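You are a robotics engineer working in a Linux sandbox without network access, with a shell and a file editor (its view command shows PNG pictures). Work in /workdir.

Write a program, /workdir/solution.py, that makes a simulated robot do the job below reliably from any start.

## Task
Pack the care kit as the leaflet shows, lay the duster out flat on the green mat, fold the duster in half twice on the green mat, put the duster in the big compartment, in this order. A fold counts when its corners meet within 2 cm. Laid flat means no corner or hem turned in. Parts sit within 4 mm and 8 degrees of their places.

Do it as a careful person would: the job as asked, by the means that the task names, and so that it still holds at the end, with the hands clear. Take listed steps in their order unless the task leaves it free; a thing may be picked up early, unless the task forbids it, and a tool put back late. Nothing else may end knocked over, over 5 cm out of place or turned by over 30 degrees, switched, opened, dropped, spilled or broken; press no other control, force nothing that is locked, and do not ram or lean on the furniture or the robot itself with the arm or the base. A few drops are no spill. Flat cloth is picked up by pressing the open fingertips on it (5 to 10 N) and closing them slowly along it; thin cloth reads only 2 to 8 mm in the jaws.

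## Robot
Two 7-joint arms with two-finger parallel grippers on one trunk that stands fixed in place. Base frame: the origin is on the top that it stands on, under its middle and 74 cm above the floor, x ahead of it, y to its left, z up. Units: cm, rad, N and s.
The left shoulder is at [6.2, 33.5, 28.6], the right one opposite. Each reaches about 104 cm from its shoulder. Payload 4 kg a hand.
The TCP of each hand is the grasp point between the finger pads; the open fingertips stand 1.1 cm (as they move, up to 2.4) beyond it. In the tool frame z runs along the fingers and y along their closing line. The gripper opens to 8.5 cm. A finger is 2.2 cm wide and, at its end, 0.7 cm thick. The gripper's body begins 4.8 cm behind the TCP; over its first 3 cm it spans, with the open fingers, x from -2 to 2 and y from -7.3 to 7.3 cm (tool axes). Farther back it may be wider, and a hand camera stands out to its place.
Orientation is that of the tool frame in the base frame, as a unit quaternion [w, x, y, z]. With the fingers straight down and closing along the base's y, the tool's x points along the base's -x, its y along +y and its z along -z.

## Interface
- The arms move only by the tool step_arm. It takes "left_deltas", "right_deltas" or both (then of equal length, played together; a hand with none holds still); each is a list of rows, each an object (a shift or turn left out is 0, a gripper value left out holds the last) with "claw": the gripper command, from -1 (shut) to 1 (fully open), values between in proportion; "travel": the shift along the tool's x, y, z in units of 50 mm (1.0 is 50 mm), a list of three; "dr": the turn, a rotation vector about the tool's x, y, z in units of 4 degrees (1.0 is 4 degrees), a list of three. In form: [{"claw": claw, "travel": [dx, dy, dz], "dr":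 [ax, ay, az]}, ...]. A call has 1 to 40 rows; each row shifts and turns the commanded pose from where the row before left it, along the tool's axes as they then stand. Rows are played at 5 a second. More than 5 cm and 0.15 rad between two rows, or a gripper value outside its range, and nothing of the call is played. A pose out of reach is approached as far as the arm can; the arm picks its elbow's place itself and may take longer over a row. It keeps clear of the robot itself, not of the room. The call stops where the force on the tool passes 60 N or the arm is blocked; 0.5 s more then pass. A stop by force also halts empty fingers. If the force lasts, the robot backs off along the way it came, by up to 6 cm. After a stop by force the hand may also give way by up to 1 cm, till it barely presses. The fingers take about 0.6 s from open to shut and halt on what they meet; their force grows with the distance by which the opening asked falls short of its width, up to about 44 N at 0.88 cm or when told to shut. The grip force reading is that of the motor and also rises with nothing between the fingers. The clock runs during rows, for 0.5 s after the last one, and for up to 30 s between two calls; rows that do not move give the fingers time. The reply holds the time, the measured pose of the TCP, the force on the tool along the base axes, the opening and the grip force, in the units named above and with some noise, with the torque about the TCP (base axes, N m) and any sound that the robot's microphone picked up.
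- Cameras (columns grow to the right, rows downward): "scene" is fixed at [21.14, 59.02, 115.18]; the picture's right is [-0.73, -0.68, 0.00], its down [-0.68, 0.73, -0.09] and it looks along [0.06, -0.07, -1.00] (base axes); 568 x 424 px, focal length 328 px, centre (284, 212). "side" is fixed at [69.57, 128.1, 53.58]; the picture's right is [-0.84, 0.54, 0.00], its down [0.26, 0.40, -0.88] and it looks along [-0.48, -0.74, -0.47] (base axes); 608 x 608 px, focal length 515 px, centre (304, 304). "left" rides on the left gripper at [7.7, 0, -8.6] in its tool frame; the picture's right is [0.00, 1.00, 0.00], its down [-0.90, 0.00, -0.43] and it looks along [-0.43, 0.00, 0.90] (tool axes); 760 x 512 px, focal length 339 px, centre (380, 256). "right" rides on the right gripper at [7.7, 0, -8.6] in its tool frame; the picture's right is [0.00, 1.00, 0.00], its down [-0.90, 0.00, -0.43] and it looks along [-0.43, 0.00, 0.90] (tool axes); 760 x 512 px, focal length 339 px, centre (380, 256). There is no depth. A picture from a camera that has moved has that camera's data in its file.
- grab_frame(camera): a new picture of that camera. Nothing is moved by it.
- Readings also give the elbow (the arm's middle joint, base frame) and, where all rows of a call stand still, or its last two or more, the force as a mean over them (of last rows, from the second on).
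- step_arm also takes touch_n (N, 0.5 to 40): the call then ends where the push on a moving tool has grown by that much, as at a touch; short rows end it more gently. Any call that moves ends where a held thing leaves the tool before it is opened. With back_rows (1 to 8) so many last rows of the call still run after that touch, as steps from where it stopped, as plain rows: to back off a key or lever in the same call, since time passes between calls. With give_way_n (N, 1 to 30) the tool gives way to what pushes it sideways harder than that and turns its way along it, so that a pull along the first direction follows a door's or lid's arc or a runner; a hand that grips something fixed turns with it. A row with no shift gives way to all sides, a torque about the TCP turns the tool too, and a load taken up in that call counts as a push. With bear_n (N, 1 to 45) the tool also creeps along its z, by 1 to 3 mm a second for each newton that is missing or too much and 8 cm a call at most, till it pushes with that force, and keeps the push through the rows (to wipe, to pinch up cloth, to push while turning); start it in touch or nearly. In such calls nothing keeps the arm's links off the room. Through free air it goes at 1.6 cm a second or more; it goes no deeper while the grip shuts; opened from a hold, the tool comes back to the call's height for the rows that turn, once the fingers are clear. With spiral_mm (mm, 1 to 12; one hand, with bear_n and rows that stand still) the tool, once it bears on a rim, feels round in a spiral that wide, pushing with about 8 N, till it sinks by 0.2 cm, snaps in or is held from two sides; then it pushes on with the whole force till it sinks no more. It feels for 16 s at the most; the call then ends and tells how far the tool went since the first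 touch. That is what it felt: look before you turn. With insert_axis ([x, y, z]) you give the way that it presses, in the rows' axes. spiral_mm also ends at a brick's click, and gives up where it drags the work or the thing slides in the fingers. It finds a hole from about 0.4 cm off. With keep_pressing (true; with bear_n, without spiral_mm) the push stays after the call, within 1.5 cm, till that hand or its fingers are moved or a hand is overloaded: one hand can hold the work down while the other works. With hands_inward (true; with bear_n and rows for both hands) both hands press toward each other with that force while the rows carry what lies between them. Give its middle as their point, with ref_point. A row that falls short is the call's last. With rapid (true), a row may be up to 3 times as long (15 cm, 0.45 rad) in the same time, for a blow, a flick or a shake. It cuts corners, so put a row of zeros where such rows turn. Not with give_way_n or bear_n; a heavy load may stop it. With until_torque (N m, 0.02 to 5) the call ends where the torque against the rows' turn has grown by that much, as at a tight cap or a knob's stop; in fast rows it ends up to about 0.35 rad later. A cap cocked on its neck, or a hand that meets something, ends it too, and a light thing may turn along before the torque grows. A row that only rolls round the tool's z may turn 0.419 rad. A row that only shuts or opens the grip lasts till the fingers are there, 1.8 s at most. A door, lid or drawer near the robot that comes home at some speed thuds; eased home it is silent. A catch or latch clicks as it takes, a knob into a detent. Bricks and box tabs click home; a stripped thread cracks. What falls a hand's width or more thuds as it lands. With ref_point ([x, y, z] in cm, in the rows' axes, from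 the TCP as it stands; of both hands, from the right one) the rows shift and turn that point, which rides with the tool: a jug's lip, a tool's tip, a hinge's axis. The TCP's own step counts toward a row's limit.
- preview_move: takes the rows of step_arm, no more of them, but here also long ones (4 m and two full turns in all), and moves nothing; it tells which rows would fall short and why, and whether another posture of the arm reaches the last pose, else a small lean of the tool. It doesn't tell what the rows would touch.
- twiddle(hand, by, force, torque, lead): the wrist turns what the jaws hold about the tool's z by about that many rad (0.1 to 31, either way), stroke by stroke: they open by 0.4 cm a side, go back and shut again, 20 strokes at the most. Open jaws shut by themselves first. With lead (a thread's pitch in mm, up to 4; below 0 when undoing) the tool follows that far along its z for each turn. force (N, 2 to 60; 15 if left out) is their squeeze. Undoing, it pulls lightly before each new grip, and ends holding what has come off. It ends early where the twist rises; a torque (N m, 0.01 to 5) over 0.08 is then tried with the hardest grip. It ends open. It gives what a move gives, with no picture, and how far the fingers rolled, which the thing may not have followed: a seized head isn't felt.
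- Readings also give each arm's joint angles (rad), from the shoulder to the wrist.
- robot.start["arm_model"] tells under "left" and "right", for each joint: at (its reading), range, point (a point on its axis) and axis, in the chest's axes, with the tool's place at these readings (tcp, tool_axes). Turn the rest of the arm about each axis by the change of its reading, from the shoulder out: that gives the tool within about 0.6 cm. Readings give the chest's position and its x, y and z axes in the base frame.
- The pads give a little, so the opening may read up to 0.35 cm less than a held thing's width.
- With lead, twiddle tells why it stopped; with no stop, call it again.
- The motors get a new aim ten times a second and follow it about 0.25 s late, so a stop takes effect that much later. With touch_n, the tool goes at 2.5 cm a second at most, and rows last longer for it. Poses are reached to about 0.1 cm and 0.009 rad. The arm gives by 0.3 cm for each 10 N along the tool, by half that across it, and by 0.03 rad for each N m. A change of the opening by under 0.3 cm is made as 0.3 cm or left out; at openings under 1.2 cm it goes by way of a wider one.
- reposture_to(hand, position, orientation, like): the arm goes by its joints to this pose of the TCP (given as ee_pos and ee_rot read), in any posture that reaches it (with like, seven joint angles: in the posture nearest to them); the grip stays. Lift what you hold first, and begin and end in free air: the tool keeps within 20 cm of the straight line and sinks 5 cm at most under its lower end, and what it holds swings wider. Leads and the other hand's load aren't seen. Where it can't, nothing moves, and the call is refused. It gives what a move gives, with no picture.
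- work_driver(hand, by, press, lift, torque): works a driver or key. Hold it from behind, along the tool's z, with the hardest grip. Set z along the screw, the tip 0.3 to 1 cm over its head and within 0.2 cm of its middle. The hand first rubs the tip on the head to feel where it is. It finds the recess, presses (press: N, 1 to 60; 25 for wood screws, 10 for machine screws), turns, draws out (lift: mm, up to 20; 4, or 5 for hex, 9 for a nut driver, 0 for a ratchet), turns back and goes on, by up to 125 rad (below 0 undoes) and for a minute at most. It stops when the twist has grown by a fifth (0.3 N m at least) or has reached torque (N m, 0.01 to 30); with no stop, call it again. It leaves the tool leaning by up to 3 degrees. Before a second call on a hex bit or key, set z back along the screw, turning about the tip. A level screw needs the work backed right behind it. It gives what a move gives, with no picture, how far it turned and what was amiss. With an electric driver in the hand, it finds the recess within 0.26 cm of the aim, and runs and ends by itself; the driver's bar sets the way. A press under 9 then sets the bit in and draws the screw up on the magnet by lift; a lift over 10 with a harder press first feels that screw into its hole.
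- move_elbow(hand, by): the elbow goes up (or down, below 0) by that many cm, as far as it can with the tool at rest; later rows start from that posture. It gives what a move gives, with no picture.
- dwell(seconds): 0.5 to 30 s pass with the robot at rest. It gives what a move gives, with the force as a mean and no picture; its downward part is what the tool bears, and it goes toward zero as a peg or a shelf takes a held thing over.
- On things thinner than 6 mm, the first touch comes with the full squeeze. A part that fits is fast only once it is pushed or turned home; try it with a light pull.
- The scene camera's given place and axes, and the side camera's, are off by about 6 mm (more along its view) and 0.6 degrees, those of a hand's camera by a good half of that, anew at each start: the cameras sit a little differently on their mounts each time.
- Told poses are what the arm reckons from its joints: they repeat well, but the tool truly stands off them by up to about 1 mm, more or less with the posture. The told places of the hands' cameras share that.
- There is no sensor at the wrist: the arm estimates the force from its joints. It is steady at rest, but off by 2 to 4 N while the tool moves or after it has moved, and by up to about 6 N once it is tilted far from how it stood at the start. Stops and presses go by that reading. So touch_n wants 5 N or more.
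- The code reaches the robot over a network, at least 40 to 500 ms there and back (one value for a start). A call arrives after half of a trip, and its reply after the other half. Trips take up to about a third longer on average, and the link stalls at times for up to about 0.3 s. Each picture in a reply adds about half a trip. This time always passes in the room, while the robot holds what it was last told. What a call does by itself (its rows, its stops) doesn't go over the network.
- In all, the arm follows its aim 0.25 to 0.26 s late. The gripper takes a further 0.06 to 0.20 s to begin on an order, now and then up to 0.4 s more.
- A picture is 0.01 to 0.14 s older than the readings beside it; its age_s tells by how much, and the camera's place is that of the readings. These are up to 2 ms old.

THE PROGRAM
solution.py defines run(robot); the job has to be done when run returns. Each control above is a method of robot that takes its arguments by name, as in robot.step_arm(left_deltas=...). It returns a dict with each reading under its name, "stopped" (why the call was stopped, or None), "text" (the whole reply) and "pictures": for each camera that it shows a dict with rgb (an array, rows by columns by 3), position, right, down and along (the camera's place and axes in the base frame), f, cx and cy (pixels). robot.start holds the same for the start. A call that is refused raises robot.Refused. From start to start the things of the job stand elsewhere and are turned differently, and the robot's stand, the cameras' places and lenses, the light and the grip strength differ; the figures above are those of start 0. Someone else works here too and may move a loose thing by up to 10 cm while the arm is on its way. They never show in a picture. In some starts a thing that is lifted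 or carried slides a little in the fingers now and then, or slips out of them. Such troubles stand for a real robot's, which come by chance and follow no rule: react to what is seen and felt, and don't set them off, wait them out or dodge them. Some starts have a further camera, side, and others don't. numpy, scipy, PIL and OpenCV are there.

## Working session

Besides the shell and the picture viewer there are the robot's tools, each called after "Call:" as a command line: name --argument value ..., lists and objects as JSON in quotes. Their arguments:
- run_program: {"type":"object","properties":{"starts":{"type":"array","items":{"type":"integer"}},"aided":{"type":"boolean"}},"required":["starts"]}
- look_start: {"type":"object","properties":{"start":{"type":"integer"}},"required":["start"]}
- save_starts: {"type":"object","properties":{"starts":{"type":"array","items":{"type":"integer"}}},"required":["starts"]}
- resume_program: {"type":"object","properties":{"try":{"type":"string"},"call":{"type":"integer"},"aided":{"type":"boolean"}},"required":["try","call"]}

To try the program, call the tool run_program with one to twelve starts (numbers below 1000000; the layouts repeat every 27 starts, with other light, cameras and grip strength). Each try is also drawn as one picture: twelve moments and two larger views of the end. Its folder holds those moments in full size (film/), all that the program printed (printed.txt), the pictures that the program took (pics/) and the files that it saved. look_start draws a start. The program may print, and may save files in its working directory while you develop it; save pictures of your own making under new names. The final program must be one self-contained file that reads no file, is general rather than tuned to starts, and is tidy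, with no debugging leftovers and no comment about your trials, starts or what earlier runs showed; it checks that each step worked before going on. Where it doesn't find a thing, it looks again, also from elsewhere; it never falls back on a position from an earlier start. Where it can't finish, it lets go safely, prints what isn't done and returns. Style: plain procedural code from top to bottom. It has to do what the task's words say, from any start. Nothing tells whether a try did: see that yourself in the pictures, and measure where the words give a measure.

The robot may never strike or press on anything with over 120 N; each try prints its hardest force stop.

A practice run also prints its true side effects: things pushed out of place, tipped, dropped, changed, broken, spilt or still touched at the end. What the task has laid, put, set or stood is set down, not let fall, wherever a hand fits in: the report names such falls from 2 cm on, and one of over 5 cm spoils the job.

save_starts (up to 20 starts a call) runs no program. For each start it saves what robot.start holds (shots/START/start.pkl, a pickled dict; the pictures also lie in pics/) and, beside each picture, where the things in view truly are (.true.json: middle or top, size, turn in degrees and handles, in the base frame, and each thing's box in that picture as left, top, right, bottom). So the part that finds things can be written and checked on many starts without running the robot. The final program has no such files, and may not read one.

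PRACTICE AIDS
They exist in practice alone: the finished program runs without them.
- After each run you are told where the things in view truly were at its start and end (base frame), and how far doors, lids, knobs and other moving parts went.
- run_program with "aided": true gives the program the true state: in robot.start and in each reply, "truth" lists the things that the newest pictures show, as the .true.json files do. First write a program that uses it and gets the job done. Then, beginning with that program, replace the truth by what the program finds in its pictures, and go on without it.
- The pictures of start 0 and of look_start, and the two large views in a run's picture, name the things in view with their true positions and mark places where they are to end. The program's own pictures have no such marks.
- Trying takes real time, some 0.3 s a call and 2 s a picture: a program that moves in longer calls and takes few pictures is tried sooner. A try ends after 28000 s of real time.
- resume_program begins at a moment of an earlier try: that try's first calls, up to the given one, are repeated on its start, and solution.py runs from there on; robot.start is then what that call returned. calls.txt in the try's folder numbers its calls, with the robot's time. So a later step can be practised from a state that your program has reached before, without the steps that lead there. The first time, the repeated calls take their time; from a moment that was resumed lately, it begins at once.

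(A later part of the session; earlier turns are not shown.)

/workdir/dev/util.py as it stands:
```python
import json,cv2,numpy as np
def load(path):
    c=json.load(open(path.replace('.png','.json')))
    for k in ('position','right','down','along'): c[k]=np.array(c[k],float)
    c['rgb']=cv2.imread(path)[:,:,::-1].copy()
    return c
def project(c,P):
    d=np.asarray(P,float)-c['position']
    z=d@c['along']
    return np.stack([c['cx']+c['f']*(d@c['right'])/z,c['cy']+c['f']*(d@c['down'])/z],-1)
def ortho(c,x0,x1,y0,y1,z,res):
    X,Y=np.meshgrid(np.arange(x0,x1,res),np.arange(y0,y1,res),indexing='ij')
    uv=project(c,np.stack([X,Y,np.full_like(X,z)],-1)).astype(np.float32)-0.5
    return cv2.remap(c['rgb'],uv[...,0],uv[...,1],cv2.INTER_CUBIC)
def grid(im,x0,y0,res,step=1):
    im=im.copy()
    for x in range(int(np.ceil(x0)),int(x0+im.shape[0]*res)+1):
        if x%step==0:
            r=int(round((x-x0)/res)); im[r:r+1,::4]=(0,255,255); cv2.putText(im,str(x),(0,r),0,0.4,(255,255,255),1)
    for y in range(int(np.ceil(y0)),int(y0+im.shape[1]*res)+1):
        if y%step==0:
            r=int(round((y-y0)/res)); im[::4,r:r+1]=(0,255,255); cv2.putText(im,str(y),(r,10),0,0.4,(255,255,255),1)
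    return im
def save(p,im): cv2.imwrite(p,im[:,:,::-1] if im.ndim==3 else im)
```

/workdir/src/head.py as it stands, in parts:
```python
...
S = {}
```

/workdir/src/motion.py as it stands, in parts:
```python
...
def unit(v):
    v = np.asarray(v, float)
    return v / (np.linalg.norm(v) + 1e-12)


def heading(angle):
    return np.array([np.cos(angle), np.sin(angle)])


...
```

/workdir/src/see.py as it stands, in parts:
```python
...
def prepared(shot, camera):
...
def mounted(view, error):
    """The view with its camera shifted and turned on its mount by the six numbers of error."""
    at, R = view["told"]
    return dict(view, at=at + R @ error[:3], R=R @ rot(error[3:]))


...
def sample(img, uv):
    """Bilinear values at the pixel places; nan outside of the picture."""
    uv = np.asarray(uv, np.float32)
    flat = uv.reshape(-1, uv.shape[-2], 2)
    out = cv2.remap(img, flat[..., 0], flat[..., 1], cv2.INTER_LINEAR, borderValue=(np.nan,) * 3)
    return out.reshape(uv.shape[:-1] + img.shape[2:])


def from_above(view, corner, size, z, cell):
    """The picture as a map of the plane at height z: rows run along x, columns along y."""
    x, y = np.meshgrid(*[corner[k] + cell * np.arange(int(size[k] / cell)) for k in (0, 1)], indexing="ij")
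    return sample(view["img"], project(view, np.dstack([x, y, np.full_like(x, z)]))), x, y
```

View /tmp/a.png

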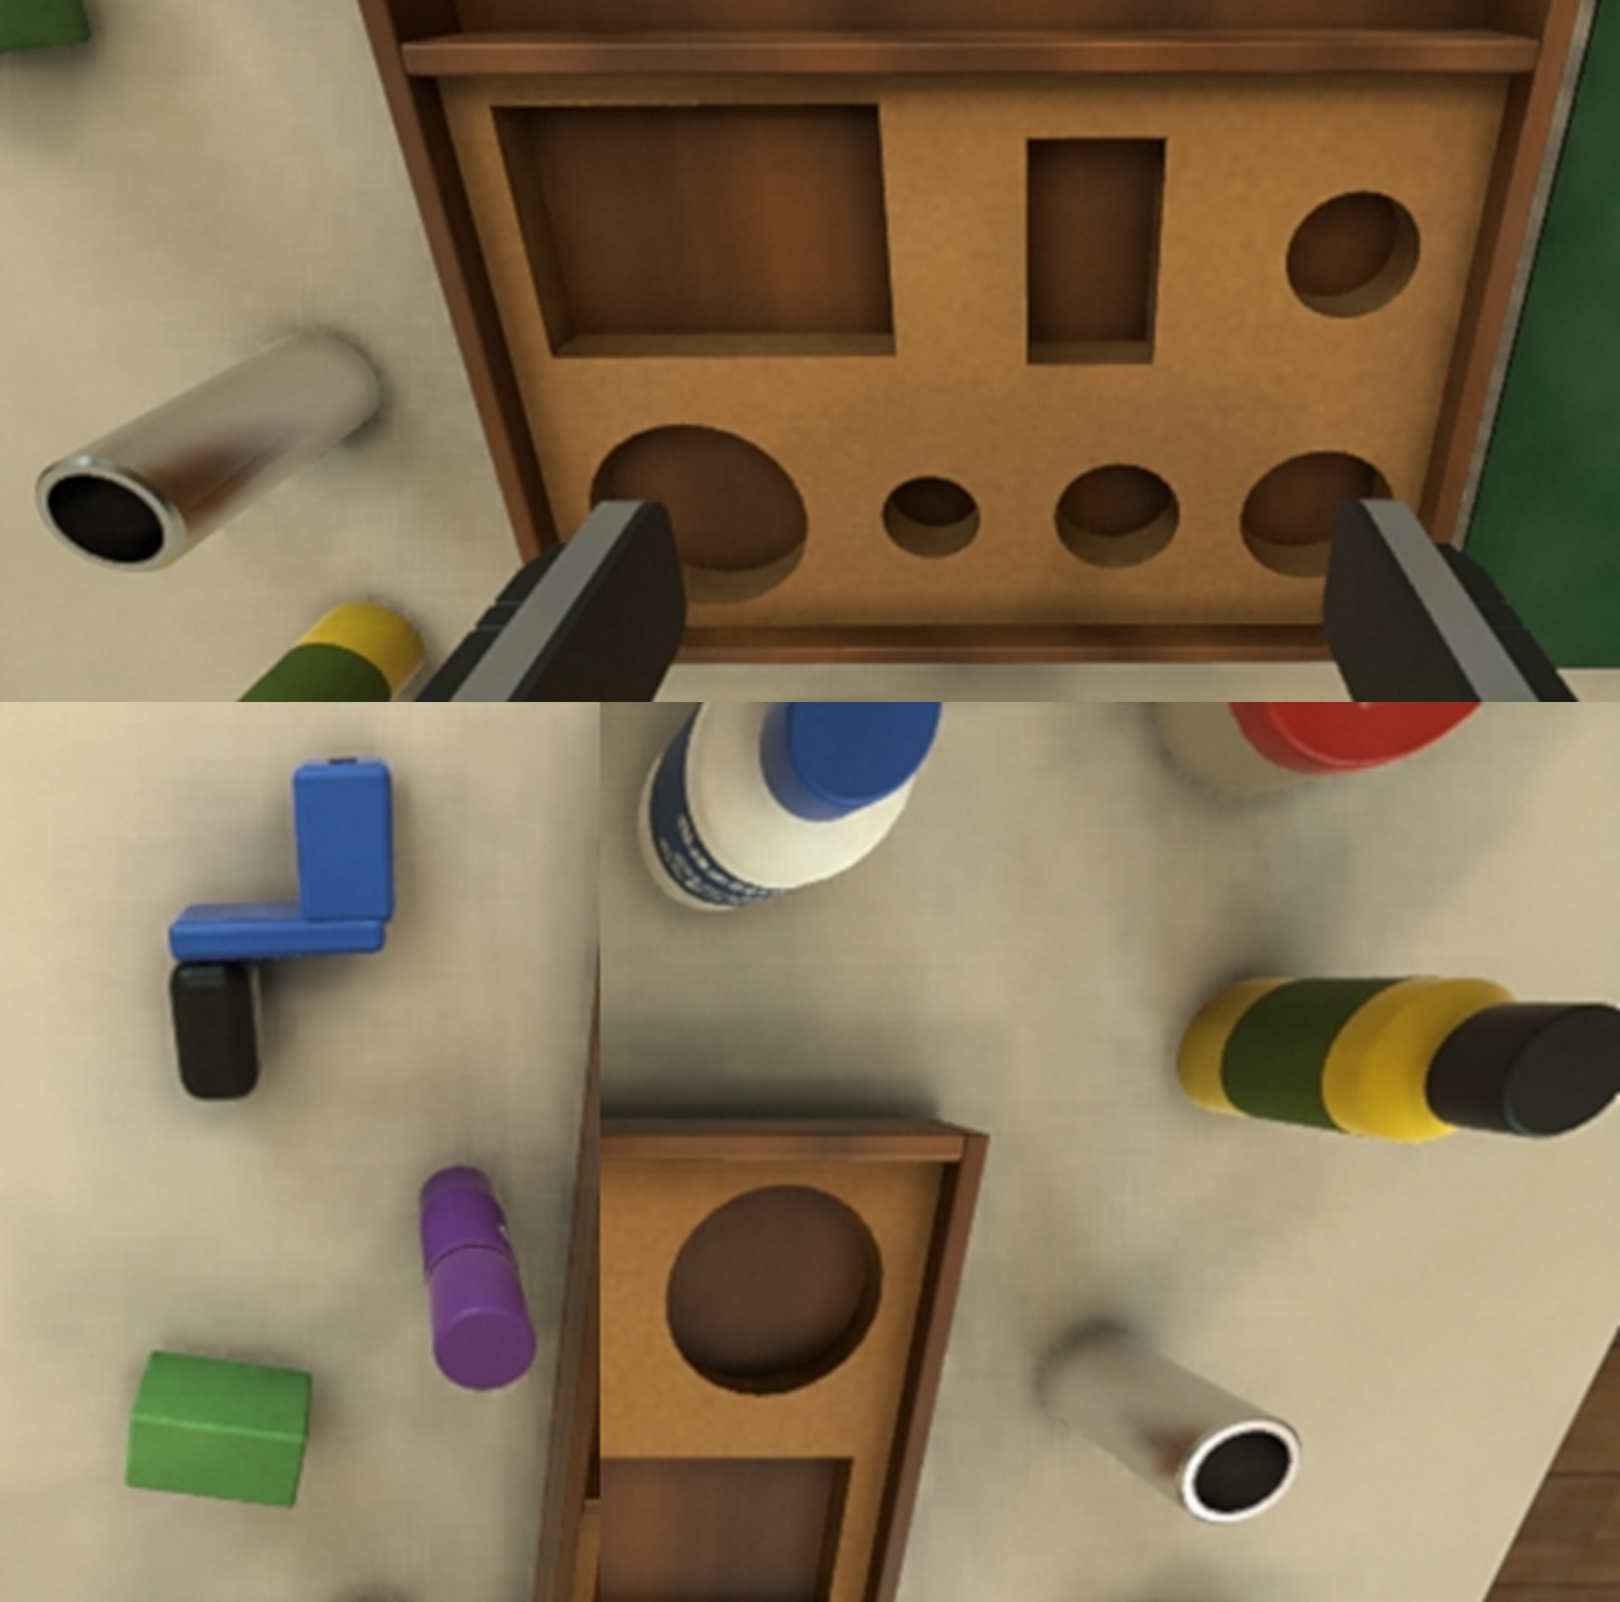

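```bash
cd /workdir && cat > dev/off.py <<'E'
"""offline helpers: exec the src files into one namespace"""
import sys,glob,json,pickle
sys.path.insert(0,'/workdir/dev')
import util
def source(*names):
    g={}
    exec(compile("".join(open(f'/workdir/src/{n}.py').read() for n in names),'src','exec'),g)
    g['log']=lambda *a:None
    return g
E
cat > dev/fit_tray.py <<'E'
import sys; sys.path.insert(0,'dev')
from off import *
globals().update(source('head','motion','see'))
views=[prepared(util.load(f'runs/003_start0/pics/{n}_left.png'),'left') for n in ('002','005','007','010','019','022','024')]
def snap_edges(field, uv, normal, reach):
    steps = np.arange(-reach - 1.5, reach + 1.6, 0.5)
    line = sample(field, uv[:, None] + steps[:, None] * normal[:, None])
    fall = np.nan_to_num(line[:, :-4] - line[:, 4:])
    k = 1 + np.argmax(fall[:, 1:-1], axis=1)
    a, b, c = [fall[np.arange(len(uv)), k + d] for d in (-1, 0, 1)]
    shift = steps[k + 2] + 0.25 * np.clip((c - a) / np.maximum(2 * b - a - c, 1e-6), -1, 1)
    return uv + shift[:, None] * normal, b
P0=np.array([[10.85,65.3,3.35,0],[10.85,69.7,2.75,0],[10.85,73.75,2.15,0],[10.85,78.8,4.75,0],[16.75,65.4,2.5,0],[16.75,70.4,4.55,2.55],[17.15,77.7,4.95,6.95]])
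def rim(P):
    pts,nor=[],[]
    for (x,y,a,b),rnd in zip(P,P0[:,3]==0):
        if rnd:
            d=heading(np.linspace(0,2*np.pi,32,endpoint=False)).T; pts.append([x,y]+d*a/2); nor.append(d)
        else:
            for n in np.array([(1,0),(0,1),(-1,0),(0,-1)]):
                t=np.linspace(-.8,.8,10)[:,None]*n[::-1]; pts.append([x,y]+(n+t)*[a/2,b/2]); nor.append(np.tile(n,(10,1)))
    return np.vstack(pts),np.vstack(nor)
def uv(p,v,pts): return project(mounted(v,p[:6]),np.c_[pts,np.full(len(pts),p[6])])
p=np.r_[np.zeros(6),2.0,P0.ravel()]
for reach in (14,8,4,2,2):
    T=[]
    pts,nor=rim(p[7:].reshape(-1,4))
    for v in views:
        a=uv(p,v,pts); t=uv(p,v,pts+0.01*nor[:,::-1]*[-1,1])-a; n=t[:,::-1]*[1,-1]; n/=np.linalg.norm(n,axis=1)[:,None]
        n*=np.sign(((uv(p,v,pts+0.01*nor)-a)*n).sum(1))[:,None]
        e,w=snap_edges(-v['img'][...,0],a,n,reach); T.append((e,n,w>0.1))
    def res(q):
        pts,_=rim(q[7:].reshape(-1,4))
        return np.concatenate([(((uv(q,v,pts)-e)*n).sum(1))[w] for v,(e,n,w) in zip(views,T)]+[q[:3]/.35*1,q[3:6]/.006*1,[(q[6]-2)*5],(q[7:]-P0.ravel())*(100 if reach>5 else .1)])
    r=optimize.least_squares(res,p,loss='soft_l1',f_scale=.4,x_scale=np.r_[[1]*3,[.03]*3,np.ones(29)]); p=r.x
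    print(reach,np.median(np.abs(r.fun)),len(r.fun),p[:7].round(4))
print(p[7:].reshape(-1,4).round(3))
pts,_=rim(p[7:].reshape(-1,4))
for v,(e,n,w) in zip(views,T):
    d=((uv(p,v,pts)-e)*n).sum(1)[w]; print(w.sum(),np.linalg.lstsq(n[w],d,rcond=None)[0].round(2),np.median(d).round(2))
E
python3 dev/fit_tray.py; cat runs/003_start0/pics/019_left.json
```

```text
14 0.24351958095194748 1409 [ 2.8660e-01  3.0470e-01 -8.2100e-02  6.0000e-04 -1.1000e-03  1.7000e-03
  1.9909e+00]
8 0.13567244397084774 1401 [ 2.8590e-01  3.1050e-01 -8.5600e-02  7.0000e-04 -1.0000e-03  1.7000e-03
  1.9977e+00]
4 0.11755505613096486 1390 [ 2.8270e-01  3.0790e-01 -7.4500e-02  7.0000e-04 -9.0000e-04  1.8000e-03
  1.9912e+00]
2 0.11443001326218884 1386 [ 2.8230e-01  3.1030e-01 -7.4700e-02  8.0000e-04 -9.0000e-04  1.8000e-03
  1.9922e+00]
2 0.10900934567857258 1386 [ 2.8230e-01  3.1090e-01 -7.4600e-02  8.0000e-04 -9.0000e-04  1.8000e-03
  1.9923e+00]
[[10.763 65.353  3.333  0.   ]
 [10.759 69.745  2.734 -0.   ]
 [10.758 73.841  2.131  0.   ]
 [10.754 78.944  4.733  0.   ]
 [16.765 65.45   2.534  0.   ]
 [16.763 70.443  4.551  2.545]
 [17.164 77.843  4.96   6.954]]
67 [ 0.1 -0.6] -0.23
240 [ 0.   -0.04] 0.02
239 [0.01 0.07] 0.03
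240 [0.04 0.14] 0.14
227 [-0.09 -0.1 ] -0.06
224 [-0.04  0.08] -0.06
114 [ 0.14 -0.09] -0.01
{"position": [22.64, 72.01, 18.59], "right": [-0.0005, -1.0, 0.0007], "down": [-0.9033, 0.0007, 0.4289], "along": [-0.429, -0.0004, -0.9033], "f": 338.9, "cx": 380.0, "cy": 256.0, "age_s": 0.017}
```

```bash
cd /workdir && cat > dev/fit_parts.py <<'E'
import sys; sys.path.insert(0,'dev')
from off import *
globals().update(source('head','motion','see'))
S['mount']={'left':np.array([.2823,.3109,-.0746,.0008,-.0009,.0018])}
for n in ('000','002','005','007','010','013','016','019','022','024'):
    s=util.load(f'runs/003_start0/pics/{n}_left.png'); v=prepared(s,'left')
    w=s['rgb'][250,380]/v['img'][250,380]
    out=[n,w.round(0),(w/w[0]).round(2)]
    for nm,p in (('mat',(30,55,.2)),('cork',(14,68,2))):
        c=sample(cv2.blur(s['rgb'].astype(np.float32),(5,5)),project(v,np.array([[p]])))[0,0]; out+= [nm,c.round(0)]
    print(*out)
# side-on rectified views of the parts
def side(n,xy,h=9.5):
    v=prepared(util.load(f'runs/003_start0/pics/{n}_left.png'),'left')
    d=unit(np.array(xy)-v['at'][:2]); t=np.array([-d[1],d[0]])
    z,u=np.meshgrid(np.arange(h,-1.5,-.02),np.arange(-3,3,.02),indexing='ij')
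    im=np.clip(np.nan_to_num(sample(v['img'],project(v,np.dstack([xy[0]+u*t[0],xy[1]+u*t[1],z]))))*190,0,255).astype(np.uint8).copy()
    for k in range(0,10): im[int((h-k)/.02),::4]=(0,255,255); cv2.putText(im,str(k),(0,int((h-k)/.02)),0,.5,(255,255,255),1)
    for k in range(-2,3): im[::4,int((3+k)/.02)]=(0,255,255)
    return im
a=np.hstack([side('013',(1.6,77.1)),side('019',(1.6,77.1)),side('005',(5.7,88.6)),side('007',(28,85.3)),side('013',(-1.1,87.2)),side('019',(13.3,87.4))])
def top(n,z):
    v=prepared(util.load(f'runs/003_start0/pics/{n}_left.png'),'left')
    im=np.clip(np.nan_to_num(from_above(v,(30,85),(9.01,9.01),z,.02)[0])*190,0,255).astype(np.uint8)
    return util.grid(im,30,85,.02)
b=np.hstack([top('024',2.2),top('024',0),top('002',2.2),top('002',1.8)])
util.save('/tmp/a.png',np.vstack([a,b[:,:1800]]))
E
python3 dev/fit_parts.py
```

```text
000 [196. 182. 151.] [1.   0.93 0.77] mat [52. 80. 49.] cork [nan nan nan]
002 [189. 177. 147.] [1.   0.94 0.78] mat [49. 75. 46.] cork [nan nan nan]
005 [178. 165. 134.] [1.   0.93 0.75] mat [37. 35. 29.] cork [163. 115.  62.]
007 [176. 165. 135.] [1.   0.94 0.77] mat [47. 73. 44.] cork [142.  99.  53.]
010 [175. 167. 141.] [1.   0.95 0.81] mat [40. 38. 30.] cork [150. 104.  55.]
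013 [173. 163. 134.] [1.   0.94 0.77] mat [nan nan nan] cork [nan nan nan]
016 [176. 165. 134.] [1.   0.94 0.76] mat [nan nan nan] cork [nan nan nan]
019 [170. 157. 128.] [1.   0.92 0.75] mat [nan nan nan] cork [150. 106.  56.]
022 [167. 157. 129.] [1.   0.94 0.77] mat [nan nan nan] cork [156. 110.  59.]
024 [200. 186. 155.] [1.   0.93 0.78] mat [nan nan nan] cork [37. 36. 29.]
```

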